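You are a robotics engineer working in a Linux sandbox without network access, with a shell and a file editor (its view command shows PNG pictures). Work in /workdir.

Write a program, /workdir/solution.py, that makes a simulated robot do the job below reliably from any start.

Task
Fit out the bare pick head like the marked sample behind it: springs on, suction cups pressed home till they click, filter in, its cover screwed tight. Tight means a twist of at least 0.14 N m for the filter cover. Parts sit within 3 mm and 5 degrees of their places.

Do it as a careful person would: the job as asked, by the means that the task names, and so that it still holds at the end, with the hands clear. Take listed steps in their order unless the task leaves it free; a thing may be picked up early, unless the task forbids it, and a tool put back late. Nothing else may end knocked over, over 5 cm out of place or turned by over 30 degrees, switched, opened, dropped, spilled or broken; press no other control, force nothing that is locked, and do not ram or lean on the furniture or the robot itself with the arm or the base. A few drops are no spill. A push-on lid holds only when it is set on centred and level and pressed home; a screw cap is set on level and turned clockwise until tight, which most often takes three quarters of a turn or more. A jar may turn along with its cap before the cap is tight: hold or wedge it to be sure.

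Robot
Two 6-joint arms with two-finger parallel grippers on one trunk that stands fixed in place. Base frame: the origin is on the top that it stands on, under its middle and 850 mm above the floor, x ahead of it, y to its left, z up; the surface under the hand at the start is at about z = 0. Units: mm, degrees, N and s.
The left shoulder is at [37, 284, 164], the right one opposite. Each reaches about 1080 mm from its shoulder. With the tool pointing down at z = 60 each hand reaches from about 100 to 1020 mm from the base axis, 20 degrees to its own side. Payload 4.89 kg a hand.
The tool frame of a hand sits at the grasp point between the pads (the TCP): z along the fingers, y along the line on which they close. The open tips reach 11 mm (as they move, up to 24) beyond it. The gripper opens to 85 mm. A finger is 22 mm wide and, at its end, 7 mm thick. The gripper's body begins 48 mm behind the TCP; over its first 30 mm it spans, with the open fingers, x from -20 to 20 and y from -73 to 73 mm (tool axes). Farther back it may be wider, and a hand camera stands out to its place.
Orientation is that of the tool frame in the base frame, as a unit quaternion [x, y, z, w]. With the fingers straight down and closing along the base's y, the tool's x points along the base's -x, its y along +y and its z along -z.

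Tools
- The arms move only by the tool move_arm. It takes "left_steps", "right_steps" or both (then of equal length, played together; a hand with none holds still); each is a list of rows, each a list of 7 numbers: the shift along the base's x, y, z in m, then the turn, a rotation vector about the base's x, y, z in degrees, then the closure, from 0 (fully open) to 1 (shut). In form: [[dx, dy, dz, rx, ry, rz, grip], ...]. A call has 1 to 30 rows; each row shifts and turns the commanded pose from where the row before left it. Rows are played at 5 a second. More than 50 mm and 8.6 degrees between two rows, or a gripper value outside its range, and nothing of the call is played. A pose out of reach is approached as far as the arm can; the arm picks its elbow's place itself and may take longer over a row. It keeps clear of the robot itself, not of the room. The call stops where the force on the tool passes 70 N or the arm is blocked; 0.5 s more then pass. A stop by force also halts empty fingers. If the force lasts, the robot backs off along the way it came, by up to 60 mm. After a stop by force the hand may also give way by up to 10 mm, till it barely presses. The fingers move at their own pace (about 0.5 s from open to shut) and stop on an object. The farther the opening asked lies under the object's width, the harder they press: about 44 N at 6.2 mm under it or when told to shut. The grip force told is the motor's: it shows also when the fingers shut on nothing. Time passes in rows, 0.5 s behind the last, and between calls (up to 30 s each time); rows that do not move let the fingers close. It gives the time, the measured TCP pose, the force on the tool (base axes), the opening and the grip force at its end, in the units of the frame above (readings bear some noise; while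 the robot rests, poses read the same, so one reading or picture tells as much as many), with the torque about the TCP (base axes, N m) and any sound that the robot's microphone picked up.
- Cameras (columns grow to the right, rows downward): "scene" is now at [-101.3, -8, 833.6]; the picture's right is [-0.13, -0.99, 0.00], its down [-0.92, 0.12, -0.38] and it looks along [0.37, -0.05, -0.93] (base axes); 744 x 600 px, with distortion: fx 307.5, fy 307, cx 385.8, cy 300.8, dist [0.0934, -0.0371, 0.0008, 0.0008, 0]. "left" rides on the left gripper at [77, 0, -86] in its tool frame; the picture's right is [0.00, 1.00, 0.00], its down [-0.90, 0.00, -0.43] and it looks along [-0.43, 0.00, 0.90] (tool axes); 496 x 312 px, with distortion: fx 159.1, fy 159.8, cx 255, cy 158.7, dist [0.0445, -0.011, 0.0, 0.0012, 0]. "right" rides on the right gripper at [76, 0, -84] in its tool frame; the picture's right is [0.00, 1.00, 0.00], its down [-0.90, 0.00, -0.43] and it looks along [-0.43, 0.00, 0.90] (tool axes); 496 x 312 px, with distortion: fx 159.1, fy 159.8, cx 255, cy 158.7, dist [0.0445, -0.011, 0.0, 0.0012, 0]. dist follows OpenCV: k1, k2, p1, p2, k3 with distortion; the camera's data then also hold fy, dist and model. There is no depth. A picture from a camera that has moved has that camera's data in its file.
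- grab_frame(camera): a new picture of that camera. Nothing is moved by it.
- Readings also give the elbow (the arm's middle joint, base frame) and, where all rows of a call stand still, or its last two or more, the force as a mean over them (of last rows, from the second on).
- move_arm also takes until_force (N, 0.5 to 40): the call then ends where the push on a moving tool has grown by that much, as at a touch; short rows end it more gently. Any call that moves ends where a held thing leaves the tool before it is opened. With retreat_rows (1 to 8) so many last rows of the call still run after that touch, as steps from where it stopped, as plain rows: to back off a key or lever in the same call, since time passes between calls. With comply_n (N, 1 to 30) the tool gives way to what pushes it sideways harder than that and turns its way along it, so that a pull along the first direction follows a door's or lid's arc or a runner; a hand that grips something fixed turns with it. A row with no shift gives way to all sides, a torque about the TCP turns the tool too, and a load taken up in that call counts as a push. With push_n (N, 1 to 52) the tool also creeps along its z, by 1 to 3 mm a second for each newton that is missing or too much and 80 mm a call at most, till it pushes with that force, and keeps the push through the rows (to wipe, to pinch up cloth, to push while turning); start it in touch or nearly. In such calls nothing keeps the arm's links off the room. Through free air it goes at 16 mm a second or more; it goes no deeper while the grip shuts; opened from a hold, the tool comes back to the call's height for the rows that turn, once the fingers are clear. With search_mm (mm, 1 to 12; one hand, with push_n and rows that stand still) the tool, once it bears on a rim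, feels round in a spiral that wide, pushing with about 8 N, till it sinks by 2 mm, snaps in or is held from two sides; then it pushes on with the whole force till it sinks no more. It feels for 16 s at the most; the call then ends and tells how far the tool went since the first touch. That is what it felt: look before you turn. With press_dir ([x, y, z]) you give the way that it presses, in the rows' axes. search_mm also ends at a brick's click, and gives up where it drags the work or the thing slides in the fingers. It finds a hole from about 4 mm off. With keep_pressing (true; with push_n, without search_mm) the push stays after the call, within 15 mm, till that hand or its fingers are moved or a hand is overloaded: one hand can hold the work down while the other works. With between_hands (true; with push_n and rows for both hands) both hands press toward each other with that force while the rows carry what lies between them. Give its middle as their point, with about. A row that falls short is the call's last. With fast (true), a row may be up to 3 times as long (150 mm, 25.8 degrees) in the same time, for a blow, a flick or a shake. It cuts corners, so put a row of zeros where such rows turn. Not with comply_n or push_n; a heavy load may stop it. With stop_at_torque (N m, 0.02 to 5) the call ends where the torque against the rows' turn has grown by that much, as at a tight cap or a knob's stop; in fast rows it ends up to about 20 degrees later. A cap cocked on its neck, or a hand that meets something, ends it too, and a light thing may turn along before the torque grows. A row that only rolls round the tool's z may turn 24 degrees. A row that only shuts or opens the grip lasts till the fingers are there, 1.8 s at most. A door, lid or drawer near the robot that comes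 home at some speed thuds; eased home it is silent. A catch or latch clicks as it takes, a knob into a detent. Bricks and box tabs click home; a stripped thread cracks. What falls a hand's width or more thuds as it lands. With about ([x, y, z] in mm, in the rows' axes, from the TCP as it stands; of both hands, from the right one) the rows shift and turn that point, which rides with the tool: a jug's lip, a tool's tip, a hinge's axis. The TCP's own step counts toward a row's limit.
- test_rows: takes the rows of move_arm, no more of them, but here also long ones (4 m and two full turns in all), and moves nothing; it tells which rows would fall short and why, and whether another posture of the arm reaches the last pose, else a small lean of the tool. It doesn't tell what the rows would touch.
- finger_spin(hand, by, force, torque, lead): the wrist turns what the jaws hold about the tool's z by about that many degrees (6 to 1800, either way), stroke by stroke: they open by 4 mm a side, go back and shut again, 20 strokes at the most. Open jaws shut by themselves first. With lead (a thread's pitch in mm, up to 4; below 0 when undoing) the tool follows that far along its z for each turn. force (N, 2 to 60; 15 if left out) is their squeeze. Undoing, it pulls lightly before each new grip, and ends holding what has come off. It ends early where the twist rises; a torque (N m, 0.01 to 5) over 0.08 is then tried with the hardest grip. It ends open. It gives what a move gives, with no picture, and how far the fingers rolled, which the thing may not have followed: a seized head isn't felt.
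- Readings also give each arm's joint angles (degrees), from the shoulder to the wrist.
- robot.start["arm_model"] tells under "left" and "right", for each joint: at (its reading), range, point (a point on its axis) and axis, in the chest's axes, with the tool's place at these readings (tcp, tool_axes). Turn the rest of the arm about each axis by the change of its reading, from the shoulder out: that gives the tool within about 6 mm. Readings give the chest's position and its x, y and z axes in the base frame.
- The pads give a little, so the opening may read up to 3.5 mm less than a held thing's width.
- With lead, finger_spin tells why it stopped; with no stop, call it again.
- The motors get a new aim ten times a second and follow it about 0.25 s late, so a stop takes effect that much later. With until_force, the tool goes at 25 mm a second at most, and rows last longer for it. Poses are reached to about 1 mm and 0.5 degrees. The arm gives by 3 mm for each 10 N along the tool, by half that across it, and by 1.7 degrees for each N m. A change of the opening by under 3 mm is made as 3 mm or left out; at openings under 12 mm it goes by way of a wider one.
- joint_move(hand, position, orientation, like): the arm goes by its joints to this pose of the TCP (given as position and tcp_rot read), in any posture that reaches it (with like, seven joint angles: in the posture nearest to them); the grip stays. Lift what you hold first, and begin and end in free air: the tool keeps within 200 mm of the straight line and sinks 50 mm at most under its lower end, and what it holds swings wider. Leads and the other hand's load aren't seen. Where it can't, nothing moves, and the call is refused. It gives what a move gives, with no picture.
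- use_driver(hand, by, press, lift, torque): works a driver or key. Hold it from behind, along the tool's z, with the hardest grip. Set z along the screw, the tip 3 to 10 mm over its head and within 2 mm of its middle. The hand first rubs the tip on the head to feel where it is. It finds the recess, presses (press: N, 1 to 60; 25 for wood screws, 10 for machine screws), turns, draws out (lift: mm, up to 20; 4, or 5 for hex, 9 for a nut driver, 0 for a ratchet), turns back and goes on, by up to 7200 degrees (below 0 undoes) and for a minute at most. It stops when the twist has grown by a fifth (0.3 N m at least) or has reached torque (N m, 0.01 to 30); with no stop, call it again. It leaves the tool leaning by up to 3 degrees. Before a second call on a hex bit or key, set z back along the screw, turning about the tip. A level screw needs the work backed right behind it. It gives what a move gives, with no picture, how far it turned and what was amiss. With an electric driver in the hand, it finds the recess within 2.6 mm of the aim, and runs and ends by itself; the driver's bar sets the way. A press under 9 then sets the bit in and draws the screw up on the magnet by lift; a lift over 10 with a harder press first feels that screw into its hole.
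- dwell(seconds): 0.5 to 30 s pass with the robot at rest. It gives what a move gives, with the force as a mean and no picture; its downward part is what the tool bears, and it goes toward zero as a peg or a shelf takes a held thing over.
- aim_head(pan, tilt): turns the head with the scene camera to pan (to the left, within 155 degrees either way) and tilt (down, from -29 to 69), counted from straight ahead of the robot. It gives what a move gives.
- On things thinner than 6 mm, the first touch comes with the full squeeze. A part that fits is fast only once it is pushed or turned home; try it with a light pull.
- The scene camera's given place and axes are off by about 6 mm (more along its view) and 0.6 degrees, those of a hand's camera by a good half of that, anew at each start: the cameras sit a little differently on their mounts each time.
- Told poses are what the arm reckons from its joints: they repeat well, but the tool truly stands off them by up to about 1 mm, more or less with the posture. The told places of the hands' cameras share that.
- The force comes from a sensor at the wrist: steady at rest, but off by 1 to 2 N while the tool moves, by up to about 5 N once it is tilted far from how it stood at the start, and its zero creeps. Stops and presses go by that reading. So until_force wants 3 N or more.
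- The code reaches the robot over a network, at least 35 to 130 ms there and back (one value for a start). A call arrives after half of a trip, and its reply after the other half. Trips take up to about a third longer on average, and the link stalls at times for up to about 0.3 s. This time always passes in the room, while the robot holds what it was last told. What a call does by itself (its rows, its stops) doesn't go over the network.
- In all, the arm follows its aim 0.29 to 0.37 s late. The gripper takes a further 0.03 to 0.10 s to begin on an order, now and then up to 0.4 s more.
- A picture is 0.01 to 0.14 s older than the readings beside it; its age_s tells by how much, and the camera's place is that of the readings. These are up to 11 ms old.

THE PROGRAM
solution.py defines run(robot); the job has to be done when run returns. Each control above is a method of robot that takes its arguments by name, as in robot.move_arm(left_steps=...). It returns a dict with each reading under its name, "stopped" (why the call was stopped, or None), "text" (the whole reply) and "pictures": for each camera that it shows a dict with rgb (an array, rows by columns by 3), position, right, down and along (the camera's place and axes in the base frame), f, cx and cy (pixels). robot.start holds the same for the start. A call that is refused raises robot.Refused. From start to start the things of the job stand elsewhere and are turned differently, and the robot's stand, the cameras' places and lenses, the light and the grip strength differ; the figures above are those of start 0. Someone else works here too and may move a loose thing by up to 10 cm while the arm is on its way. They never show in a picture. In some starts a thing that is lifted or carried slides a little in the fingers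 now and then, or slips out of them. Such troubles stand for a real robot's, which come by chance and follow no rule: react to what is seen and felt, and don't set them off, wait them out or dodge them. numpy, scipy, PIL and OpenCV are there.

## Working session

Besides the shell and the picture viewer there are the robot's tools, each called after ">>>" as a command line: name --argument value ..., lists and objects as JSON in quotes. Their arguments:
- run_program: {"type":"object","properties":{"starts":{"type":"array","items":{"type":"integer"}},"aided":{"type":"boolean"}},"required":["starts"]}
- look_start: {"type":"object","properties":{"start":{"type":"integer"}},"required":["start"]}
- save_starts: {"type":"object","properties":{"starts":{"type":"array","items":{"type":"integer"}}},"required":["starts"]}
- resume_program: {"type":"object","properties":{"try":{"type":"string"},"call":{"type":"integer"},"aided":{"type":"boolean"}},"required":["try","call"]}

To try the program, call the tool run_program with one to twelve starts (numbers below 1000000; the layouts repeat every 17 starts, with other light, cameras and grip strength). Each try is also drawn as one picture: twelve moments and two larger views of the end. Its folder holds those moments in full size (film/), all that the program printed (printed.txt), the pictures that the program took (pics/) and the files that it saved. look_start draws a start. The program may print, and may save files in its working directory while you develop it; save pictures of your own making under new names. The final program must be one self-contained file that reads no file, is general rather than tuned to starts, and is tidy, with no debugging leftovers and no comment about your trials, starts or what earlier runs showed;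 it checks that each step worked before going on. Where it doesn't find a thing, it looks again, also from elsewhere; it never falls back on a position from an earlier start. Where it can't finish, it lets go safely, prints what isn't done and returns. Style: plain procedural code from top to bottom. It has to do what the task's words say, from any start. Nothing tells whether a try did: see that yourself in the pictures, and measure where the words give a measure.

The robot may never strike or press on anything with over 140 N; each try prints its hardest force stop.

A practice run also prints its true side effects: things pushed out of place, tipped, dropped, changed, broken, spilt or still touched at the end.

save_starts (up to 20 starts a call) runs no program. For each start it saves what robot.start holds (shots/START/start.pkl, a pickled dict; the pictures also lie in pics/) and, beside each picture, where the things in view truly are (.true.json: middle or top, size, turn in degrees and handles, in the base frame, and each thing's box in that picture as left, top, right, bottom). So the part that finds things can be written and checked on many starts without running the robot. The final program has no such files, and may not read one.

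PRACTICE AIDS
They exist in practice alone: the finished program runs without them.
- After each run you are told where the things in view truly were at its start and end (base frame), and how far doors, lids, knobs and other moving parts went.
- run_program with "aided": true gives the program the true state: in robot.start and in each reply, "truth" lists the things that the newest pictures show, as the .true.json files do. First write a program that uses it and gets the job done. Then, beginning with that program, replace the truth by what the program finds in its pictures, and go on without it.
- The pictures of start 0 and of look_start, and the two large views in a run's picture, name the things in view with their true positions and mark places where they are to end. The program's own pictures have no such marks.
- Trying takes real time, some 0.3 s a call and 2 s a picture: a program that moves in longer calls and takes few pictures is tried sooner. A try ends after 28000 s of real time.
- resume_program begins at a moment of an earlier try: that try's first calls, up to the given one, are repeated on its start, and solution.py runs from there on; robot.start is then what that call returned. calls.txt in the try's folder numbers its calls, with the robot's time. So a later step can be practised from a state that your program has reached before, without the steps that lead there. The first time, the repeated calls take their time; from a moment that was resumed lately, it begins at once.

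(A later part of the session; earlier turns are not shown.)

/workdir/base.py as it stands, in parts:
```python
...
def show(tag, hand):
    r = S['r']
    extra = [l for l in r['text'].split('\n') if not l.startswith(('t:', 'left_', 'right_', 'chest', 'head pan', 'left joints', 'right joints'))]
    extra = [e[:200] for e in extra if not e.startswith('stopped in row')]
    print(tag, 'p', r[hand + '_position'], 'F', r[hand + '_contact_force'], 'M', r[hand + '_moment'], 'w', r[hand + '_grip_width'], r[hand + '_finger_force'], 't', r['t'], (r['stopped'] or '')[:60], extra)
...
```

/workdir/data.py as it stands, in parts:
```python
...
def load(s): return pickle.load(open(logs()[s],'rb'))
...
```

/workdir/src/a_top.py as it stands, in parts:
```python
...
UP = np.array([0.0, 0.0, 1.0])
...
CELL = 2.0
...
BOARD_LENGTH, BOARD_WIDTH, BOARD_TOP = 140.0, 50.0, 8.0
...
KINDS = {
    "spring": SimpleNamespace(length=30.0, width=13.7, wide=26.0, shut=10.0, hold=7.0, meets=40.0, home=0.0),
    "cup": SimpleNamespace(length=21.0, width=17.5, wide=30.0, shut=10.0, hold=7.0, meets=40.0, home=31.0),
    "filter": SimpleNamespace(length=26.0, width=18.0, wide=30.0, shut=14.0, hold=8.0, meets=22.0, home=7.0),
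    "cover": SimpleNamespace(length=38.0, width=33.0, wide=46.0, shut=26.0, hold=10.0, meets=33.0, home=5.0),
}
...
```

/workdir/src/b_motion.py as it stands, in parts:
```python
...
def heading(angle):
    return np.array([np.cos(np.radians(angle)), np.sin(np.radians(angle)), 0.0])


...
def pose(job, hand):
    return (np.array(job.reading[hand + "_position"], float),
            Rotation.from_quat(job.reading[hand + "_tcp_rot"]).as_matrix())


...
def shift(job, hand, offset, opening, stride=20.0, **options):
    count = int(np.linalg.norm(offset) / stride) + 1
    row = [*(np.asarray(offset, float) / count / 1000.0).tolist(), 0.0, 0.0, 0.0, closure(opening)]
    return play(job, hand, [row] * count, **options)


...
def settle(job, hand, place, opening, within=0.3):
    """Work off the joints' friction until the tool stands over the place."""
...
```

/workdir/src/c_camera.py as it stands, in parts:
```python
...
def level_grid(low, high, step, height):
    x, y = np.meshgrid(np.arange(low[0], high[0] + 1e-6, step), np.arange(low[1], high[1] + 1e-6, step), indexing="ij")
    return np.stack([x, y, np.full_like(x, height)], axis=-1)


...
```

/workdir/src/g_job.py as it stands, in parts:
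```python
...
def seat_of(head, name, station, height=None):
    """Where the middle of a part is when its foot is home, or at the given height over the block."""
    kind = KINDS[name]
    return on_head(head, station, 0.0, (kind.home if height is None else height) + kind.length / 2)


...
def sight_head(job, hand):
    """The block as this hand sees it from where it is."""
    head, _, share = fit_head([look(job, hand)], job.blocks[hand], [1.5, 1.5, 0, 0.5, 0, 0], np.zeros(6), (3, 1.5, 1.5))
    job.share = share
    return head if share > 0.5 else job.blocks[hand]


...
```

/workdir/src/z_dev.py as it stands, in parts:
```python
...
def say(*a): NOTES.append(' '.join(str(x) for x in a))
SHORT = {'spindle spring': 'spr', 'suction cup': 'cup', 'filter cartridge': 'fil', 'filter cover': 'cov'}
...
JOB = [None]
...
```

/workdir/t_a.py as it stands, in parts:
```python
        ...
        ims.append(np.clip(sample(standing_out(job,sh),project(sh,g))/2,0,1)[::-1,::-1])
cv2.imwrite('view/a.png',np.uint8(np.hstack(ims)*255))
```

>>> run_program --starts '[5,0,1,2]' --aided true

```text
start 5: the program ran to its end; ended at 559 s after 370 calls; force stops 0; side effects: none; picture: runs/015_start5/film.png
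truly, at the start (base frame, mm): spindle spring middle [331.0, 257.0, 23.0], turned -96.0 degrees; spindle spring middle [309.0, 227.0, 23.0], turned -78.0 degrees; spindle spring middle [233.0, 150.0, 15.0], turned -71.0 degrees; filter cartridge middle [150.0, 7.0, 13.0], turned 173.0 degrees; suction cup middle [207.0, -198.0, 10.0], turned -53.0 degrees; suction cup middle [279.0, -241.0, 10.0], turned -82.0 degrees; suction cup middle [262.0, -163.0, 10.0], turned 55.0 degrees; filter cover middle [186.0, -121.0, 19.0], turned -106.0 degrees; main switch middle [528.0, -295.0, 66.0], turned to 90.0 degrees (shut 0.0, open 90.0); start button middle [462.0, -295.0, 62.0], slid to -0.0 (shut 0.0, open 4.0); speed dial middle [528.0, -375.0, 66.0], turned to 0.0 degrees (shut -60.0, open 60.0); stop button middle [462.0, -375.0, 62.0], slid to -0.0 (shut 0.0, open 4.0); tarnished contact middle [465.0, -125.0, 5.0], turned 80.0 degrees; yellow rework tray middle [450.0, -140.0, 14.0], turned -90.0 degrees; copper contact middle [675.0, -69.0, 7.0], turned -91.0 degrees; tarnished contact middle [438.0, -189.0, 5.0], turned 86.0 degrees
truly, at the end (base frame, mm): spindle spring middle [275.0, 78.0, 43.0], turned -157.0 degrees; spindle spring middle [275.0, 26.0, 43.0], turned -124.0 degrees; spindle spring middle [275.0, -26.0, 43.0], turned -115.0 degrees; filter cartridge middle [274.0, -78.0, 48.0], turned 173.0 degrees; suction cup middle [275.0, 26.0, 68.0], turned -34.0 degrees; suction cup middle [275.0, 78.0, 68.0], turned -57.0 degrees; suction cup middle [275.0, -26.0, 68.0], turned 83.0 degrees; filter cover middle [275.0, -78.0, 47.0], turned -107.0 degrees; emergency stop middle [460.0, -560.0, 78.0], slid to 0.0 (shut 0.0, open 8.0); parts scale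 tare button middle [394.0, -995.0, 19.0], slid to -0.0 (shut 0.0, open 2.0)
truly, parts that move: main switch turns from 0 (shut) to 90 (open) degrees: 90 at the start, 90 to 90 on the way, 90 at the end; start button slides from 0 (shut) to 4 (open) mm: -0 at the start, -0 to -0 on the way, -0 at the end; speed dial turns from -60 (shut) to 60 (open) degrees: 0 at the start, 0 to 0 on the way, 0 at the end; stop button slides from 0 (shut) to 4 (open) mm: -0 at the start, -0 to -0 on the way, -0 at the end; emergency stop slides from 0 (shut) to 8 (open) mm: 0 at the start, 0 to 0 on the way, 0 at the end; zero button slides from 0 (shut) to 4 (open) mm: -0 at the start, -0 to -0 on the way, -0 at the end; direction switch turns from -45 (shut) to 45 (open) degrees: 45 at the start, 45 to 45 on the way, 45 at the end; hood lamp switch turns from 0 (shut) to 90 (open) degrees: 90 at the start, 90 to 90 on the way, 90 at the end

start 0: the program ran to its end; ended at 468 s after 296 calls; force stops 0; side effects: none; picture: runs/015_start0/film.png
truly, at the start (base frame, mm): spindle spring middle [135.0, 232.0, 23.0], turned -55.0 degrees; spindle spring middle [165.0, 177.0, 23.0], turned 103.0 degrees; filter cartridge middle [410.0, -25.0, 13.0], turned -93.0 degrees; suction cup middle [123.0, -98.0, 10.0], turned 52.0 degrees; suction cup middle [127.0, -205.0, 10.0], turned -121.0 degrees; filter cover middle [283.0, -234.0, 19.0], turned -87.0 degrees; main switch middle [528.0, -295.0, 66.0], turned to 90.0 degrees (shut 0.0, open 90.0); start button middle [462.0, -295.0, 62.0], slid to -0.0 (shut 0.0, open 4.0); speed dial middle [528.0, -375.0, 66.0], turned to 0.0 degrees (shut -60.0, open 60.0); yellow rework tray middle [450.0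, -140.0, 14.0], turned -90.0 degrees; tarnished contact middle [465.0, -125.0, 5.0], turned 80.0 degrees; stop button middle [462.0, -375.0, 62.0], slid to -0.0 (shut 0.0, open 4.0); tarnished contact middle [438.0, -189.0, 5.0], turned 86.0 degrees; copper contact middle [500.0, 354.0, 5.0], turned 81.0 degrees; tarnished contact middle [430.0, -157.0, 5.0], turned -90.0 degrees; tarnished contact middle [465.0, -91.0, 5.0], turned -95.0 degrees
truly, at the end (base frame, mm): spindle spring middle [275.0, -26.0, 43.0], turned 110.0 degrees; spindle spring middle [275.0, 26.0, 43.0], turned -84.0 degrees; spindle spring middle [275.0, 78.0, 43.0], turned 74.0 degrees; filter cartridge middle [274.0, -78.0, 48.0], turned -154.0 degrees; suction cup middle [275.0, 78.0, 68.0], turned 34.0 degrees; suction cup middle [275.0, 26.0, 68.0], turned -108.0 degrees; suction cup middle [275.0, -26.0, 68.0], turned 179.0 degrees; filter cover middle [275.0, -78.0, 47.0], turned -58.0 degrees; emergency stop middle [460.0, -560.0, 78.0], slid to 0.0 (shut 0.0, open 8.0); parts scale tare button middle [394.0, -995.0, 19.0], slid to -0.0 (shut 0.0, open 2.0)
truly, parts that move: main switch turns from 0 (shut) to 90 (open) degrees: 90 at the start, 90 to 90 on the way, 90 at the end; start button slides from 0 (shut) to 4 (open) mm: -0 at the start, -0 to -0 on the way, -0 at the end; speed dial turns from -60 (shut) to 60 (open) degrees: 0 at the start, 0 to 0 on the way, 0 at the end; stop button slides from 0 (shut) to 4 (open) mm: -0 at the start, -0 to -0 on the way, -0 at the end; emergency stop slides from 0 (shut) to 8 (open) mm: 0 at the start, 0 to 0 on the way, 0 at the end; zero button slides from 0 (shut) to 4 (open) mm: -0 at the start, -0 to -0 on the way, -0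 at the end; direction switch turns from -45 (shut) to 45 (open) degrees: 45 at the start, 45 to 45 on the way, 45 at the end; hood lamp switch turns from 0 (shut) to 90 (open) degrees: 90 at the start, 90 to 90 on the way, 90 at the end

start 1: the program ran to its end; ended at 387 s after 313 calls; force stops 0; side effects: none; picture: runs/015_start1/film.png
truly, at the start (base frame, mm): spindle spring middle [249.0, 404.0, 15.0], turned -76.0 degrees; spindle spring middle [300.0, 289.0, 23.0], turned -85.0 degrees; spindle spring middle [293.0, 241.0, 23.0], turned 44.0 degrees; filter cartridge middle [116.0, 220.0, 13.0], turned 110.0 degrees; suction cup middle [176.0, -160.0, 10.0], turned -90.0 degrees; suction cup middle [318.0, -220.0, 10.0], turned -71.0 degrees; suction cup middle [237.0, -124.0, 10.0], turned -97.0 degrees; filter cover middle [353.0, -81.0, 19.0], turned -92.0 degrees; main switch middle [528.0, -245.0, 66.0], turned to 90.0 degrees (shut 0.0, open 90.0); start button middle [462.0, -245.0, 62.0], slid to -0.0 (shut 0.0, open 4.0); tarnished contact middle [465.0, -75.0, 5.0], turned 80.0 degrees; copper contact middle [500.0, 404.0, 5.0], turned 81.0 degrees; tarnished contact middle [465.0, -41.0, 5.0], turned -95.0 degrees; copper contact middle [470.0, 404.0, 5.0], turned 97.0 degrees; yellow rework tray middle [450.0, -90.0, 14.0], turned -90.0 degrees; copper contact middle [500.0, 438.0, 5.0], turned -95.0 degrees
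truly, at the end (base frame, mm): spindle spring middle [275.0, 25.0, 43.0], turned -1.0 degrees; spindle spring middle [275.0, 129.0, 43.0], turned -125.0 degrees; spindle spring middle [275.0, 76.0, 43.0], turned -1.0 degrees; filter cartridge middle [116.0, 220.0, 13.0], turned 110.0 degrees; suction cup middle [176.0, -160.0, 10.0], turned -90.0 degrees; suction cup middle [318.0, -220.0, 10.0], turned -71.0 degrees; suction cup middle [336.0, 122.0, 8.0], turned 100.0 degrees; filter cover middle [353.0, -81.0, 19.0], turned -92.0 degrees; parts scale tare button middle [394.0, -945.0, 19.0], slid to -0.0 (shut 0.0, open 2.0); parts scale middle [480.0, -890.0, 9.0], turned -90.0 degrees
truly, parts that move: main switch turns from 0 (shut) to 90 (open) degrees: 90 at the start, 90 to 90 on the way, 90 at the end; start button slides from 0 (shut) to 4 (open) mm: -0 at the start, -0 to -0 on the way, -0 at the end; stop button slides from 0 (shut) to 4 (open) mm: -0 at the start, -0 to -0 on the way, -0 at the end; speed dial turns from -60 (shut) to 60 (open) degrees: 0 at the start, 0 to 0 on the way, 0 at the end; zero button slides from 0 (shut) to 4 (open) mm: -0 at the start, -0 to -0 on the way, -0 at the end; direction switch turns from -45 (shut) to 45 (open) degrees: 45 at the start, 45 to 45 on the way, 45 at the end; emergency stop slides from 0 (shut) to 8 (open) mm: 0 at the start, 0 to 0 on the way, 0 at the end; hood lamp switch turns from 0 (shut) to 90 (open) degrees: 90 at the start, 90 to 90 on the way, 90 at the end
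not done: the cup does not go on

start 2: the program ran to its end; ended at 509 s after 310 calls; force stops 0; side effects: none; picture: runs/015_start2/film.png
truly, at the start (base frame, mm): spindle spring middle [202.0, 248.0, 23.0], turned -91.0 degrees; spindle spring middle [204.0, 169.0, 23.0], turned 138.0 degrees; spindle spring middle [123.0, 49.0, 15.0], turned 18.0 degrees; filter cartridge middle [341.0, -47.0, 13.0], turned 27.0 degrees; suction cup middle [149.0, -114.0, 10.0], turned 137.0 degrees; suction cup middle [120.0, -193.0, 10.0], turned -127.0 degrees; suction cup middle [196.0, -287.0, 10.0], turned -79.0 degrees; filter cover middle [334.0, -191.0, 19.0], turned -156.0 degrees; main switch middle [528.0, -295.0, 66.0], turned to 90.0 degrees (shut 0.0, open 90.0); start button middle [462.0, -295.0, 62.0], slid to -0.0 (shut 0.0, open 4.0); speed dial middle [528.0, -375.0, 66.0], turned to 0.0 degrees (shut -60.0, open 60.0); stop button middle [462.0, -375.0, 62.0], slid to -0.0 (shut 0.0, open 4.0); direction switch middle [528.0, -455.0, 66.0], turned to 45.0 degrees (shut -45.0, open 45.0); tarnished contact middle [438.0, -189.0, 5.0], turned 86.0 degrees; yellow rework tray middle [450.0, -140.0, 14.0], turned -90.0 degrees; tarnished contact middle [465.0, -125.0, 5.0], turned 80.0 degrees
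truly, at the end (base frame, mm): spindle spring middle [275.0, 25.0, 43.0], turned -150.0 degrees; spindle spring middle [275.0, 78.0, 43.0], turned 108.0 degrees; spindle spring middle [275.0, -27.0, 43.0], turned 63.0 degrees; filter cartridge middle [275.0, -79.0, 48.0], turned 71.0 degrees; suction cup middle [275.0, 78.0, 68.0], turned 138.0 degrees; suction cup middle [275.0, 26.0, 68.0], turned -125.0 degrees; suction cup middle [275.0, -26.0, 68.0], turned -47.0 degrees; filter cover middle [275.0, -78.0, 47.0], turned -127.0 degrees; emergency stop middle [460.0, -560.0, 78.0], slid to 0.0 (shut 0.0, open 8.0); parts scale tare button middle [394.0, -995.0, 19.0], slid to -0.0 (shut 0.0, open 2.0)
truly, parts that move: main switch turns from 0 (shut) to 90 (open) degrees: 90 at the start, 90 to 90 on the way, 90 at the end; start button slides from 0 (shut) to 4 (open) mm: -0 at the start, -0 to -0 on the way, -0 at the end; speed dial turns from -60 (shut) to 60 (open) degrees: 0 at the start, 0 to 0 on the way, 0 at the end; stop button slides from 0 (shut) to 4 (open) mm: -0 at the start, -0 to -0 on the way, -0 at the end; direction switch turns from -45 (shut) to 45 (open) degrees: 45 at the start, 45 to 45 on the way, 45 at the end; emergency stop slides from 0 (shut) to 8 (open) mm: 0 at the start, 0 to 0 on the way, 0 at the end; zero button slides from 0 (shut) to 4 (open) mm: -0 at the start, -0 to -0 on the way, -0 at the end; hood lamp switch turns from 0 (shut) to 90 (open) degrees: 90 at the start, 90 to 90 on the way, 90 at the end
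```

```bash
cd /workdir; for s in 1 5; do echo == $s; cut -c1-200 runs/015_start$s/notes.txt | sed 's/np.float64//g'; done
```

```text
== 1
  #5-32 t31 calibrate left -> None [ 0.7 -1.5  0.  -0.7  0.   0.1] [274.8  49.9  28.   90.1 200.   44. ]
  #49-73 t70 calibrate right -> None [-1.4 -3.6 -3.3 -0.6  0.   0.2] [275.3  50.7  28.   90.1 200.1  44. ]
 #5-92 t85 survey (110.0 300.0) [-400. -240.  -80.   80.  240.  400.] -> None board ([299.3 288.7   8. ] 96.0) spots [(116, 221, 536), (176, -159, 476), (237, -123, 420), (248, 403, 192), (294, 239, 2
 #94-97 t100 inspect left -> True <spring [299.9 288.8  23. ] [0. 0. 1.]> at [299.9 288.8]
 #97-104 t113 pick left <spring <spring [299.9 288.8  23. ] [0. 0. 1.]>> -> <spring [ 0.7  0.  24.6] 0.0> w 14.0 F 18 yaw 0 tilt -0
 #104-106 t116 carry left <spring [ 0.7  0.  24.6] 0.0> 48.0 -> ([275.5 128.1  67.6] yaw -60 tilt -0) w 13.6 F 17
     # 107 true in hand spr [ 1.   0.4 24.7] tilt 0 model [ 0.7  0.  24.6]
 #106-115 t130 lower_onto left <spring [ 0.7  0.  24.6] 0.0> 78.0 -> True feet [(0.1)] share 0.16
 #118-124 t138 inspect left -> True <spring [293.  241.4  23. ] [0. 0. 1.]> at [293.  241.4]
 #124-131 t151 pick left <spring <spring [293.  241.4  23. ] [0. 0. 1.]>> -> <spring [ 0.4  0.  24.4] 0.0> w 14.0 F 18 yaw -15 tilt -0
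 #131-133 t154 carry left <spring [ 0.4  0.  24.4] 0.0> 48.0 -> ([275.5  76.3  67.4] yaw -60 tilt -0) w 14.0 F 18
     # 134 true in hand spr [-0.4  0.7 24.5] tilt 0 model [ 0.4  0.  24.4]
 #133-142 t168 lower_onto left <spring [ 0.4  0.  24.4] 0.0> 26.0 -> True feet [(0.3)] share 1.00
 #145-148 t175 inspect left -> True <spring [248.8 403.7  15. ] [0. 0. 1.]> at [248.8 403.7]
 #148-156 t189 pick left <spring <spring [248.8 403.7  15. ] [0. 0. 1.]>> -> <spring [-1.8  0.  23.6] -12.0> w 13.6 F 19 yaw -0 tilt 12
 #156-158 t194 carry left <spring [-1.8  0.  23.6] -12.0> 48.0 -> ([276.2  27.7  66.4] yaw 75 tilt 12) w 13.6 F 19
     # 159 true in hand spr [-2.2 -0.4 24.6] tilt 1 model [-1.8  0.  23.6]
 #158-161 t202 lower_onto left <spring [-1.8  0.  23.6] -12.0> -26.0 -> True feet [(0.5)] share 1.00
 #166-169 t218 inspect right -> True <cup [ 236.8 -123.    10.5] [0. 0. 1.]> at [ 236.8 -123. ]
 #169-176 t234 pick right <cup <cup [ 236.8 -123.    10.5] [0. 0. 1.]>> -> <cup [-0.3 -0.  20.6] 0.0> w 13.2 F 12 yaw 30 tilt -0
 #176-178 t237 carry right <cup [-0.3 -0.  20.6] 0.0> 17.0 -> ([275.  128.4  90.1] yaw 60 tilt -0) w 13.2 F 12
     # 179 true in hand cup [ 0.8 -0.2 20.2] tilt 2 model [-0.3 -0.  20.6]
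 #178-310 t377 lower_onto right <cup [-0.3 -0.  20.6] 0.0> 78.0 -> False feet [(39.6), (39.6), (39.4), (38.7), (39.2), (39.5), (39
== 5
  #5-29 t26 calibrate left -> None [-0.8 -1.1 -5.7 -0.4  0.1 -0.1] [275.4  -0.2  28.   90.3 199.7  44. ]
  #46-70 t63 calibrate right -> None [0.6 1.5 5.7 0.2 0.1 0.1] [274.2   0.7  28.   89.9 199.6  43.9]
 #5-85 t77 survey (110.0 300.0) [-400. -240.  -80.   80.  240.  400.] -> None board ([328.2 212.7   8. ] 84.0) spots [(150, 7, 324), (185, -119, 832), (205, -198, 420), (234, 151, 168), (261, -162, 39
 #87-90 t91 inspect left -> True <spring [332.5 257.4  23. ] [0. 0. 1.]> at [332.5 257.4]
 #90-97 t103 pick left <spring <spring [332.5 257.4  23. ] [0. 0. 1.]>> -> <spring [ 0.3 -0.  24.7] 0.0> w 13.9 F 17 yaw -0 tilt -0
 #97-99 t107 carry left <spring [ 0.3 -0.  24.7] 0.0> 48.0 -> ([274.6  78.4  67.7] yaw -60 tilt -0) w 13.9 F 17
     # 100 true in hand spr [ 0.9 -0.1 25. ] tilt 1 model [ 0.3 -0.  24.7]
 #99-108 t120 lower_onto left <spring [ 0.3 -0.  24.7] 0.0> 78.0 -> True feet [(-0.1)] share 0.12
 #111-114 t126 inspect left -> True <spring [309.4 227.   23. ] [0. 0. 1.]> at [309.4 227. ]
 #114-121 t138 pick left <spring <spring [309.4 227.   23. ] [0. 0. 1.]>> -> <spring [ 0.4  0.  24.6] 0.0> w 13.7 F 17 yaw -15 tilt 0
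 #121-123 t142 carry left <spring [ 0.4  0.  24.6] 0.0> 48.0 -> ([274.5  26.3  67.6] yaw -60 tilt -0) w 13.7 F 17
     # 124 true in hand spr [ 0.4 -0.6 25.2] tilt 1 model [ 0.4  0.  24.6]
 #123-128 t151 lower_onto left <spring [ 0.4  0.  24.6] 0.0> 26.0 -> True feet [(-0.0)] share 1.00
 #131-134 t158 inspect left -> True <spring [233.4 150.1  15. ] [0. 0. 1.]> at [233.4 150.1]
 #134-142 t169 pick left <spring <spring [233.4 150.1  15. ] [0. 0. 1.]>> -> <spring [ 0.1 -0.  24.8] 0.0> w 13.7 F 17 yaw -30 tilt -0
 #142-144 t172 carry left <spring [ 0.1 -0.  24.8] 0.0> 48.0 -> ([274.2 -25.4  67.8] yaw -75 tilt -0) w 13.7 F 18
     # 145 true in hand spr [ 0.7  0.4 25.3] tilt 0 model [ 0.1 -0.  24.8]
 #144-153 t186 lower_onto left <spring [ 0.1 -0.  24.8] 0.0> -26.0 -> True feet [(0.0)] share 0.99
 #159-162 t202 inspect right -> True <cup [ 278.  -240.7   10.5] [0. 0. 1.]> at [ 278.  -240.7]
 #162-169 t216 pick right <cup <cup [ 278.  -240.7   10.5] [0. 0. 1.]>> -> <cup [ 0.4 -0.  20.3] 0.0> w 13.2 F 10 yaw 15 tilt 0
 #169-171 t219 carry right <cup [ 0.4 -0.  20.3] 0.0> 17.0 -> ([274.7  78.9  89.8] yaw 45 tilt -0) w 13.2 F 10
     # 172 true in hand cup [-0.3  0.  20.5] tilt 0 model [ 0.4 -0.  20.3]
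 #171-214 t263 lower_onto right <cup [ 0.4 -0.  20.3] 0.0> 78.0 -> True feet [(38.9), (38.3), (39.1), (39.4), (39.7), (39.7), (31.
     # 215 ['press_home'] move_arm None ['heard: snap']
 #214-215 t266 press_home right -> True 
 #218-221 t273 inspect right -> True <cup [ 206.  -197.8   10.5] [0. 0. 1.]> at [ 206.  -197.8]
 #221-228 t284 pick right <cup <cup [ 206.  -197.8   10.5] [0. 0. 1.]>> -> <cup [ 0.1 -0.  20.6] 0.0> w 13.2 F 12 yaw 30 tilt 0
 #228-230 t287 carry right <cup [ 0.1 -0.  20.6] 0.0> 17.0 -> ([274.4  26.8  90.1] yaw 45 tilt -0) w 15.6 F 17
     # 231 true in hand cup [-0.4  0.1 21.2] tilt 0 model [ 0.1 -0.  20.6]
 #230-267 t325 lower_onto right <cup [ 0.1 -0.  20.6] 0.0> 26.0 -> True feet [(38.2), (39.0), (39.9), (39.8), (38.3), (31.4)] share 1.00
     # 268 ['press_home'] move_arm None ['heard: snap']
 #267-268 t327 press_home right -> True 
 #271-274 t334 inspect right -> True <cup [ 260.9 -161.8   10.5] [0. 0. 1.]> at [ 260.9 -161.8]
 #274-281 t345 pick right <cup <cup [ 260.9 -161.8   10.5] [0. 0. 1.]>> -> <cup [ 0.1 -0.  20.3] 0.0> w 13.7 F 11 yaw 30 tilt 0
 #281-283 t348 carry right <cup [ 0.1 -0.  20.3] 0.0> 17.0 -> ([274.3 -25.2  89.8] yaw 60 tilt -0) w 16.1 F 16
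     # 284 true in hand cup [-0.3 -0.1 20.5] tilt 3 model [ 0.1 -0.  20.3]
 #283-300 t364 lower_onto right <cup [ 0.1 -0.  20.3] 0.0> -26.0 -> True feet [(40.0), (31.2)] share 1.00
     # 301 ['press_home'] move_arm None ['heard: snap']
 #300-301 t367 press_home right -> True 
 #306-309 t384 inspect left -> True <filter [151.   7.  13.] [0. 0. 1.]> at [151.   7.]
 #309-317 t399 pick left <filter <filter [151.   7.  13.] [0. 0. 1.]>> -> <filter [ 0.4  0.  20.7] 0.0> w 18.0 F 18 yaw -60 tilt 0
 #317-319 t401 carry left <filter [ 0.4  0.  20.7] 0.0> 23.0 -> ([274.3 -77.7  68.7] yaw -60 tilt -0) w 18.0 F 18
     # 320 true in hand fil [ 0.5 -0.2 21.4] tilt 0 model [ 0.4  0.  20.7]
 #319-322 t406 lower_onto left <filter [ 0.4  0.  20.7] 0.0> -78.0 -> True feet [(7.2)] share 0.80
 #328-331 t424 inspect right -> True <cover [ 185.7 -120.2   19. ] [0. 0. 1.]> at [ 185.7 -120.2]
 #331-339 t439 pick right <cover <cover [ 185.7 -120.2   19. ] [0. 0. 1.]>> -> <cover [ 0.5  0.  24.1] 0.0> w 32.9 F 25 yaw 45 tilt -0
 #339-341 t441 carry right <cover [ 0.5  0.  24.1] 0.0> 36.0 -> ([274.4 -77.   76.1] yaw 45 tilt -0) w 32.9 F 25
     # 342 true in hand cov [ 1.  -0.2 23.5] tilt 1 model [ 0.5  0.  24.1]
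 #341-347 t450 lower_onto right <cover [ 0.5  0.  24.1] 0.0> -78.0 -> True feet [(4.9)] share 0.12
     # 363 ['screw_cover'] finger_spin the twist at the wrist rose to the torque asked for []
 #350-368 t552 screw_cover  -> None twist 0.59
```

```bash
cd /workdir && for s in 0 2; do echo == $s; cut -c1-200 runs/015_start$s/notes.txt | sed 's/np.float64//g' | grep -v inspect | grep -v carry; done
```

```text
== 0
  #5-32 t27 calibrate left -> None [-3.5  0.2 -1.5  0.1 -0.   0.1] [275.   -0.4  28.   89.8 199.8  43.9]
  #49-73 t64 calibrate right -> None [  3.6  -0.6 -11.6  -0.3   0.1  -0.2] [274.2  -0.3  28.   89.9 199.6  43.9]
 #5-88 t77 survey (110.0 300.0) [-400. -240.  -80.   80.  240.  400.] -> None board ([134.2 231.7   8. ] 124.0) spots [(94, -289, 592), (109, 271, 232), (122, -98, 432), (125, -204, 448), (136, 230, 1
 #94-101 t105 pick left <spring <spring [164.4 176.7  23. ] [0. 0. 1.]>> -> <spring [ 0.4 -0.  24.4] 0.0> w 13.9 F 20 yaw -30 tilt 0
     # 104 true in hand spr [ 0.5 -0.2 24.5] tilt 1 model [ 0.4 -0.  24.4]
 #103-106 t116 lower_onto left <spring [ 0.4 -0.  24.4] 0.0> 78.0 -> True feet [(-0.2)] share 0.16
 #112-119 t132 pick left <spring <spring [135.4 232.2  23. ] [0. 0. 1.]>> -> <spring [-1.5 -0.  24.1] -12.0> w 13.9 F 20 yaw -45 tilt 12
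     # 122 true in hand spr [-1.2  0.3 23.8] tilt 0 model [-1.5 -0.  24.1]
 #121-130 t148 lower_onto left <spring [-1.5 -0.  24.1] -12.0> 26.0 -> True feet [(-0.2)] share 1.00
 #136-143 t165 pick left <spring <spring [109.9 268.8  23. ] [0. 0. 1.]>> -> <spring [-3.4 -0.  23.4] -22.0> w 13.9 F 20 yaw -75 tilt 22
     # 147 true in hand spr [-3.9  0.  23.9] tilt 0 model [-3.4 -0.  23.4]
 #146-153 t184 lower_onto left <spring [-3.4 -0.  23.4] -22.0> -26.0 -> True feet [(0.2)] share 1.00
 #162-170 t218 pick right <cup <cup [122.6 -97.6  10.5] [0. 0. 1.]>> -> <cup [ 0.3  0.  20.5] 0.0> w 13.3 F 12 yaw 60 tilt 0
     # 173 true in hand cup [-0.2 -0.1 20.2] tilt 0 model [ 0.3  0.  20.5]
 #172-181 t231 lower_onto right <cup [ 0.3  0.  20.5] 0.0> 78.0 -> True feet [(31.0)] share 1.00
     # 182 ['press_home'] move_arm None ['heard: snap']
 #181-182 t233 press_home right -> True 
 #188-195 t250 pick right <cup <cup [ 125.8 -205.2   10.5] [0. 0. 1.]>> -> <cup [-0.1 -0.  18.7] -12.0> w 13.3 F 12 yaw 30 tilt 12
     # 198 true in hand cup [-0.2  0.  17.7] tilt 0 model [-0.1 -0.  18.7]
 #197-206 t263 lower_onto right <cup [-0.1 -0.  18.7] -12.0> 26.0 -> True feet [(30.0)] share 1.00
     # 207 ['press_home'] move_arm None ['heard: snap']
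 #206-207 t266 press_home right -> True 
 #213-223 t287 pick right <cup <cup [  95.2 -289.2   10.5] [0. 0. 1.]>> -> <cup [-1.8  0.  19.5] -32.0> w 12.8 F 12 yaw 60 tilt 32
     # 226 true in hand cup [-2.1 -0.  18.3] tilt 0 model [-1.8  0.  19.5]
 #225-230 t296 lower_onto right <cup [-1.8  0.  19.5] -32.0> -26.0 -> True feet [(30.3)] share 1.00
     # 231 ['press_home'] move_arm None ['heard: snap']
 #230-231 t299 press_home right -> True 
 #237-244 t319 pick right <filter <filter [408.9 -25.8  13. ] [0. 0. 1.]>> -> <filter [-0.1  0.  21.7] 0.0> w 17.2 F 17 yaw 120 tilt 0
     # 247 true in hand fil [ 0.  -0.  21.8] tilt 1 model [-0.1  0.  21.7]
 #246-255 t333 lower_onto right <filter [-0.1  0.  21.7] 0.0> -78.0 -> True feet [(6.9)] share 0.04
 #261-268 t350 pick right <cover <cover [ 281.8 -234.3   19. ] [0. 0. 1.]>> -> <cover [ 0.4 -0.  23.9] 0.0> w 32.0 F 35 yaw 15 tilt -0
     # 271 true in hand cov [-0.2 -0.  23.5] tilt 0 model [ 0.4 -0.  23.9]
 #270-279 t364 lower_onto right <cover [ 0.4 -0.  23.9] 0.0> -78.0 -> True feet [(4.7)] share 0.08
     # 289 ['screw_cover'] finger_spin the twist at the wrist rose to the torque asked for []
 #282-294 t462 screw_cover  -> None twist 0.48000000000000004
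== 2
  #5-29 t26 calibrate left -> None [ 1.4  0.3 -4.5 -0.4  0.5  0.1] [274.8  -0.2  28.   89.8 199.9  44. ]
  #46-70 t63 calibrate right -> None [ 1.7  1.3  8.7 -0.3 -0.1 -0.2] [274.7  -0.3  28.   90.1 199.7  44. ]
 #5-85 t78 survey (110.0 300.0) [-400. -240.  -80.   80.  240.  400.] -> None board ([200.7 203.7   8. ] 88.0) spots [(119, -193, 444), (122, 47, 204), (148, -115, 420), (196, -288, 624), (205, 249, 2
 #90-97 t108 pick left <spring <spring [203.8 169.1  23. ] [0. 0. 1.]>> -> <spring [ 0.5  0.  24. ] 0.0> w 14.0 F 19 yaw -30 tilt 0
     # 100 true in hand spr [ 1.9 -0.  24.4] tilt 0 model [ 0.5  0.  24. ]
 #99-103 t119 lower_onto left <spring [ 0.5  0.  24. ] 0.0> 78.0 -> True feet [(0.1)] share 0.20
 #109-118 t140 pick left <spring <spring [202.2 248.4  23. ] [0. 0. 1.]>> -> <spring [-2.1  0.  24.4] -12.0> w 13.6 F 20 yaw -15 tilt 12
     # 121 true in hand spr [-1.8  0.1 25. ] tilt 1 model [-2.1  0.  24.4]
 #120-123 t152 lower_onto left <spring [-2.1  0.  24.4] -12.0> 26.0 -> True feet [(0.2)] share 0.97
 #129-136 t170 pick left <spring <spring [122.7  48.5  15. ] [0. 0. 1.]>> -> <spring [ 0.   0.  24.5] 0.0> w 13.6 F 19 yaw -120 tilt -0
     # 139 true in hand spr [ 0.1  0.1 24.5] tilt 1 model [ 0.   0.  24.5]
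 #138-142 t182 lower_onto left <spring [ 0.   0.  24.5] 0.0> -26.0 -> True feet [(-0.3)] share 1.00
 #151-158 t215 pick right <cup <cup [ 147.9 -114.7   10.5] [0. 0. 1.]>> -> <cup [ 0.5 -0.  20.2] 0.0> w 13.6 F 10 yaw 45 tilt 0
     # 161 true in hand cup [-0.3 -0.3 19. ] tilt 1 model [ 0.5 -0.  20.2]
 #160-200 t261 lower_onto right <cup [ 0.5 -0.  20.2] 0.0> 78.0 -> True feet [(37.8), (39.0), (39.0), (37.4), (30.1)] share 1.00
     # 201 ['press_home'] move_arm None ['heard: snap']
 #200-201 t264 press_home right -> True 
 #207-214 t283 pick right <cup <cup [ 119.4 -193.2   10.5] [0. 0. 1.]>> -> <cup [-0.1  0.  18.7] -12.0> w 13.2 F 10 yaw 45 tilt 12
     # 217 true in hand cup [-0.6  0.1 18.1] tilt 0 model [-0.1  0.  18.7]
 #216-219 t290 lower_onto right <cup [-0.1  0.  18.7] -12.0> 26.0 -> True feet [(30.6)] share 1.00
     # 220 ['press_home'] move_arm None ['heard: snap']
 #219-220 t293 press_home right -> True 
 #226-235 t314 pick right <cup <cup [ 195.4 -287.5   10.5] [0. 0. 1.]>> -> <cup [-0.3  0.  18.6] -12.0> w 13.2 F 9 yaw 30 tilt 12
     # 238 true in hand cup [-0.5  0.3 18.3] tilt 1 model [-0.3  0.  18.6]
 #237-246 t328 lower_onto right <cup [-0.3  0.  18.6] -12.0> -26.0 -> True feet [(30.5)] share 0.92
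     # 247 ['press_home'] move_arm None ['heard: snap']
 #246-247 t331 press_home right -> True 
 #253-260 t349 pick right <filter <filter [341.1 -48.   13. ] [0. 0. 1.]>> -> <filter [-0.2  0.  21.4] 0.0> w 18.0 F 19 yaw 15 tilt -0
     # 263 true in hand fil [-0.7 -0.1 21.1] tilt 1 model [-0.2  0.  21.4]
 #262-268 t360 lower_onto right <filter [-0.2  0.  21.4] 0.0> -78.0 -> True feet [(7.1)] share 0.04
 #274-281 t378 pick right <cover <cover [ 333.4 -191.1   19. ] [0. 0. 1.]>> -> <cover [ 0.  -0.  24.1] 0.0> w 32.4 F 22 yaw 15 tilt 0
     # 284 true in hand cov [-0.5 -0.4 23.7] tilt 0 model [ 0.  -0.  24.1]
 #283-292 t393 lower_onto right <cover [ 0.  -0.  24.1] 0.0> -78.0 -> True feet [(4.7)] share 0.12
     # 302 ['screw_cover'] finger_spin the twist at the wrist rose to the torque asked for []
 #295-308 t502 screw_cover  -> None twist 0.39
```

```bash
cd /workdir && grep -n "feet" runs/015_start1/notes.txt | tail -1 | sed 's/np.float64//g'; sed -n 170,186p runs/015_start1/calls.txt | cut -c1-200; ls runs/015_start1 | head; ls; cat build.sh; python - <<'E'
import pickle
L,J=pickle.load(open('/workdir/runs/015_start1/log.pkl','rb'))
for p in L:
    if p['n'] in (179,): print(p['truth'])
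print(J['blocks'])
E
```

```text
23: #178-310 t377 lower_onto right <cup [-0.3 -0.  20.6] 0.0> 78.0 -> False feet [(39.6), (39.6), (39.4), (38.7), (39.2), (39.5), (39.6), (39.5), (39.4), (39.4), (39.4), (39.2), (39.3), (39.5), (39.4), (39.4), (39.4), (39.5), (39.5)] share 1.00
170 219.3 s test_rows
171 224.1 s move_arm
172 224.2 s grab_frame
173 229.4 s move_arm
174 231.2 s move_arm
175 232.6 s move_arm
176 233.8 s move_arm
177 234.0 s test_rows
178 236.8 s move_arm
179 236.9 s grab_frame
180 237.9 s move_arm
181 238.9 s move_arm
182 239.9 s move_arm
183 240.9 s move_arm
184 241.9 s move_arm
185 242.8 s move_arm
186 243.8 s move_arm
calls.txt
film
film.png
log.pkl
notes.txt
pics
printed.txt
solution.py
an1.py
base.py
build.sh
cal.pkl
cal4.pkl
data.py
fit1.py
fit2.py
fit3.py
lib.py
maps.pkl
out.sh
pics
runs
sheet.py
shots
solution.py
src
start0
t_a.py
t_cal.py
t_id.py
t_map.py
t_prof.py
v1.py
v2.py
view
vis0.py
zoom.py
#!/bin/sh
cd /workdir
if [ "$1" = final ]; then cat src/[a-g]_*.py > solution.py; else cat src/[a-g]_*.py src/z_dev.py $1 > solution.py; fi
python3 -c "import ast;ast.parse(open('/workdir/solution.py').read())"
[{'name': 'spindle spring', 'centre': [275.0, 25.0, 43.0], 'size': [14.0, 13.0, 30.0], 'yaw': -1.0, 'tilt': 0, 'foot_top_z': [28.0, 58.0]}, {'name': 'spindle spring', 'centre': [275.0, 129.0, 43.0], 'size': [14.0, 13.0, 30.0], 'yaw': -125.0, 'tilt': 0, 'foot_top_z': [28.0, 58.0]}, {'name': 'spindle spring', 'centre': [275.0, 76.0, 43.0], 'size': [14.0, 13.0, 30.0], 'yaw': -1.0, 'tilt': 0, 'foot_top_z': [28.0, 58.0]}, {'name': 'filter cartridge', 'centre': [116.0, 220.0, 13.0], 'size': [18.0, 17.0, 26.0], 'yaw': 110.0, 'tilt': 0, 'foot_top_z': [0.0, 26.0]}, {'name': 'suction cup', 'centre': [176.0, -160.0, 10.0], 'size': [18.0, 18.0, 21.0], 'yaw': -90.0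, 'tilt': 0, 'foot_top_z': [0.0, 21.0]}, {'name': 'suction cup', 'centre': [318.0, -220.0, 10.0], 'size': [18.0, 18.0, 21.0], 'yaw': -71.0, 'tilt': 0, 'foot_top_z': [0.0, 21.0]}, {'name': 'suction cup', 'centre': [275.0, 127.0, 87.0], 'size': [18.0, 18.0, 21.0], 'yaw': -68.0, 'tilt': 2, 'foot_top_z': [76.0, 98.0]}, {'name': 'filter cover', 'centre': [353.0, -81.0, 19.0], 'size': [33.0, 33.0, 38.0], 'yaw': -92.0, 'tilt': 0, 'foot_top_z': [0.0, 39.0]}, {'name': 'bare pick head', 'centre': [275.0, 50.0, 37.0], 'size': [200.0, 44.0, 62.0], 'yaw': -90.0, 'tilt': 0, 'foot_top_z': [6.0, 68.0]}, {'name': 'peg board', 'centre': [300.0, 289.0, 9.0], 'size': [140.0, 50.0, 18.0], 'yaw': -85.0, 'tilt': 0, 'foot_top_z': [0.0, 18.0]}]
{'left': array([274.77089419,  49.91308418,  28.        ,  90.0988555 ,
       199.9735539 ,  43.98366573]), 'right': array([275.30595199,  50.66821789,  28.        ,  90.0925813 ,
       200.09203798,  43.99829167])}
```

```bash
cd /workdir && cat > show.py <<'E'
# show.py run n1 n2 ... : crops round the fingertips, enlarged
import sys,pickle,numpy as np,cv2
L,J=pickle.load(open('runs/%s/log.pkl'%sys.argv[1],'rb'))
x0,y0,x1,y1,k,cols=map(int,sys.argv[2].split(','))
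ns=list(map(int,sys.argv[3:]))
ims=[]
for p in L:
    if p['n'] in ns or not ns:
        im=cv2.resize(p['rgb'][y0:y1,x0:x1,::-1],None,fx=k,fy=k,interpolation=cv2.INTER_CUBIC).copy()
        cv2.putText(im,str(p['n']),(4,16),0,0.6,(0,255,0),2); ims.append(im)
while len(ims)%cols: ims.append(ims[0]*0)
cv2.imwrite('view/a.png',np.vstack([np.hstack(ims[i:i+cols]) for i in range(0,len(ims),cols)]))
E
python show.py 015_start1 195,120,315,240,4,3 107 172 179
```

```text
(no output)
```

View /workdir/view/a.png

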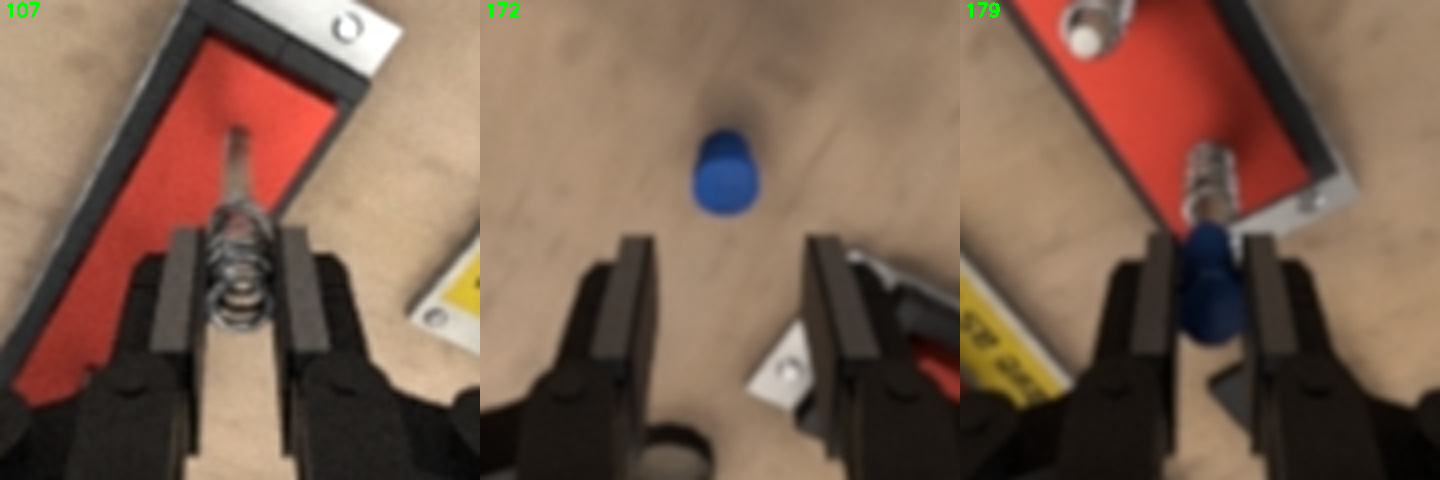

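```bash
cd /workdir && cat > exp_base.py <<'E'

def restore(robot, run_name):
    J = pickle.load(open('/workdir/runs/%s/log.pkl' % run_name, 'rb'))[1]
    job = SimpleNamespace(**J); job.robot = robot; job.reading = robot.start; JOB[0] = job
    job.grid = level_grid(job.head[:2] - [400.0, 640.0], job.head[:2] + [360.0, 640.0], CELL, BOARD_TOP)
    return job
def truth(job, hand, near=45):
    r = job.robot.grab_frame(camera=hand); p, A = pose(job, hand); out = []
    for t in r['truth']:
        if (t['name'] in SHORT and np.linalg.norm(np.array(t['centre']) - p - 20 * A[:, 2]) < near): out.append((SHORT[t['name']], t['centre'], t['tilt'], (np.array(t['centre']) - p) @ A))
    return out
def state(job, hand):
    r = job.reading
    return 'p %s F %s M %s w %.1f g %.0f' % (r[hand + '_position'], r[hand + '_contact_force'], r[hand + '_moment'], r[hand + '_grip_width'], r[hand + '_finger_force'])
E
cat > e1.py <<'E'
def _run(robot):
    job = restore(robot, '015_start1'); hand = 'right'; kind = KINDS['cup']
    held = SimpleNamespace(kind='cup', middle=np.array([-0.3, 0, 20.6]), lean=0.0)
    head = sight_head(job, hand); say(head, job.blocks[hand])
    tries = [np.zeros(3)] + [radius * heading(turn) for radius, count in ((1.4, 6),) for turn in np.arange(count) * 360.0 / count]
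    for offset in tries:
        place = seat_of(head, held.kind, 78.0, kind.meets + 3.0) + offset - pose(job, hand)[1] @ held.middle
        settle(job, hand, place, kind.shut)
        say('before', offset[:2], state(job, hand), truth(job, hand, 20))
        shift(job, hand, (kind.home - kind.meets - 7.0) * UP, kind.shut, 1.5, until_force=4.0)
        say('   after', state(job, hand), truth(job, hand, 20))
        shift(job, hand, (place[2] - pose(job, hand)[0][2]) * UP, kind.shut, 5.0)
E
cat exp_base.py e1.py > exp.py; ./build.sh exp.py
```

```text
(no output)
```

>>> resume_program --try "015_start1" --call 178 --aided true

```text
start 1: the program ran to its end; ended at 305 s after 78 calls; force stops 0; side effects: ph cup2 is still touched; picture: runs/016_start1/film.png
truly, at the start (base frame, mm): spindle spring middle [249.0, 404.0, 15.0], turned -76.0 degrees; spindle spring middle [300.0, 289.0, 23.0], turned -85.0 degrees; spindle spring middle [293.0, 241.0, 23.0], turned 44.0 degrees; filter cartridge middle [116.0, 220.0, 13.0], turned 110.0 degrees; suction cup middle [176.0, -160.0, 10.0], turned -90.0 degrees; suction cup middle [318.0, -220.0, 10.0], turned -71.0 degrees; suction cup middle [237.0, -124.0, 10.0], turned -97.0 degrees; filter cover middle [353.0, -81.0, 19.0], turned -92.0 degrees; main switch middle [528.0, -245.0, 66.0], turned to 90.0 degrees (shut 0.0, open 90.0); start button middle [462.0, -245.0, 62.0], slid to -0.0 (shut 0.0, open 4.0); tarnished contact middle [465.0, -75.0, 5.0], turned 80.0 degrees; copper contact middle [500.0, 404.0, 5.0], turned 81.0 degrees; tarnished contact middle [465.0, -41.0, 5.0], turned -95.0 degrees; copper contact middle [470.0, 404.0, 5.0], turned 97.0 degrees; yellow rework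 tray middle [450.0, -90.0, 14.0], turned -90.0 degrees; copper contact middle [500.0, 438.0, 5.0], turned -95.0 degrees
truly, at the end (base frame, mm): spindle spring middle [275.0, 25.0, 43.0], turned -1.0 degrees; spindle spring middle [275.0, 129.0, 43.0], turned -125.0 degrees; spindle spring middle [275.0, 76.0, 43.0], turned -1.0 degrees; filter cartridge middle [116.0, 220.0, 13.0], turned 110.0 degrees; suction cup middle [176.0, -160.0, 10.0], turned -90.0 degrees; suction cup middle [318.0, -220.0, 10.0], turned -71.0 degrees; suction cup middle [276.0, 126.0, 82.0], turned -70.0 degrees; filter cover middle [353.0, -81.0, 19.0], turned -92.0 degrees; bare pick head middle [275.0, 50.0, 37.0], turned -90.0 degrees; peg board middle [300.0, 289.0, 9.0], turned -85.0 degrees; tarnished contact middle [465.0, -41.0, 5.0], turned -95.0 degrees; tarnished contact middle [465.0, -75.0, 5.0], turned 80.0 degrees; yellow rework tray middle [450.0, -90.0, 14.0], turned -90.0 degrees; tarnished contact middle [430.0, -107.0, 5.0], turned -90.0 degrees; tarnished contact middle [438.0, -139.0, 5.0], turned 86.0 degrees; copper contact middle [440.0, 406.0, 5.0], turned 81.0 degrees
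truly, parts that move: main switch turns from 0 (shut) to 90 (open) degrees: 90 at the start, 90 to 90 on the way, 90 at the end; start button slides from 0 (shut) to 4 (open) mm: -0 at the start, -0 to -0 on the way, -0 at the end; stop button slides from 0 (shut) to 4 (open) mm: -0 at the start, -0 to -0 on the way, -0 at the end; speed dial turns from -60 (shut) to 60 (open) degrees: 0 at the start, 0 to 0 on the way, 0 at the end; zero button slides from 0 (shut) to 4 (open) mm: -0 at the start, -0 to -0 on the way, -0 at the end; direction switch turns from -45 (shut) to 45 (open) degrees: 45 at the start, 45 to 45 on the way, 45 at the end; emergency stop slides from 0 (shut) to 8 (open) mm: 0 at the start, 0 to 0 on the way, 0 at the end; hood lamp switch turns from 0 (shut) to 90 (open) degrees: 90 at the start, 90 to 90 on the way, 90 at the end
```

```bash
cd /workdir && cat runs/016_start1/notes.txt | cut -c1-260; python show.py 016_start1 215,140,295,220,4,5
```

```text
     # 1 true in hand cup [ 0.5 -0.9 20.4] tilt 2 model [-0.3 -0.  20.6]
[275.3  50.7  28.   89.8 200.1  44. ] [275.3  50.7  28.   90.1 200.1  44. ]
before [0. 0.] p [275.0, 128.5, 102.0] F [-0.3, 0.5, 0.1] M [-0.09, -0.05, 0.01] w 13.2 g 12 [('cup', [275.0, 128.0, 82.0], 2, array([ 0.3, -0.2, 20. ]))]
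   after p [274.9, 128.4, 98.5] F [0.0, 0.9, 1.2] M [-0.08, -0.01, 0.03] w 13.2 g 12 [('cup', [275.0, 128.0, 79.0], 2, array([ 0.2, -0.2, 19.5]))]
before [1.4 0. ] p [276.5, 128.7, 102.0] F [-0.4, 0.5, -0.2] M [-0.09, -0.07, -0.02] w 13.2 g 12 [('cup', [277.0, 128.0, 82.0], 2, array([ 0.2, -0.7, 20. ]))]
   after p [276.4, 128.5, 98.4] F [-0.1, 0.8, 0.9] M [-0.13, -0.03, 0.02] w 13.2 g 12 [('cup', [277.0, 128.0, 79.0], 2, array([ 0. , -0.7, 19.4]))]
before [0.7 1.2] p [276.0, 130.1, 102.2] F [0.2, 0.4, 0.0] M [-0.06, 0.02, -0.02] w 13.2 g 12 [('cup', [276.0, 130.0, 82.0], 2, array([-0.1,  0. , 20.2]))]
   after p [276.5, 129.3, 98.5] F [0.0, 0.5, 0.6] M [-0.07, -0.01, -0.01] w 13.2 g 12 [('cup', [277.0, 129.0, 79.0], 2, array([-0.1, -0.5, 19.5]))]
before [-0.7  1.2] p [275.3, 130.1, 102.1] F [-0.3, 0.6, -0.2] M [-0.09, -0.06, 0.0] w 13.2 g 12 [('cup', [275.0, 129.0, 82.0], 2, array([ 1. , -0.2, 20.1]))]
   after p [275.3, 130.1, 98.0] F [-0.3, 0.3, 0.6] M [-0.1, -0.04, 0.0] w 13.2 g 12 [('cup', [275.0, 129.0, 78.0], 2, array([ 1. , -0.2, 20. ]))]
before [-1.4  0. ] p [273.7, 128.4, 102.9] F [-0.2, 0.3, 0.0] M [-0.06, -0.03, -0.01] w 13.2 g 11 [('cup', [274.0, 128.0, 83.0], 1, array([ 0. , -0.4, 19.9]))]
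   after p [273.7, 128.6, 98.5] F [-0.2, 0.7, 0.4] M [-0.12, -0.08, 0.02] w 13.2 g 12 [('cup', [274.0, 128.0, 78.0], 1, array([ 0.2, -0.5, 20.5]))]
before [-0.7 -1.2] p [275.0, 127.9, 101.5] F [-0.1, 0.4, 0.2] M [-0.06, -0.03, 0.01] w 13.2 g 12 [('cup', [275.0, 127.0, 81.0], 1, array([ 0.6, -0.4, 20.5]))]
   after p [275.0, 127.6, 98.5] F [0.0, 0.8, 0.7] M [-0.11, -0.03, 0.01] w 13.2 g 11 [('cup', [275.0, 127.0, 79.0], 1, array([ 0.4, -0.2, 19.5]))]
before [ 0.7 -1.2] p [276.4, 127.0, 101.2] F [-0.1, 0.3, 0.0] M [-0.06, 0.0, 0.01] w 13.2 g 12 [('cup', [276.0, 126.0, 81.0], 1, array([ 0.9, -0.1, 20.2]))]
   after p [275.6, 126.8, 98.4] F [0.0, 0.6, 0.8] M [-0.1, -0.02, 0.0] w 13.2 g 12 [('cup', [276.0, 126.0, 79.0], 1, array([ 0.4, -0.7, 19.4]))]
```

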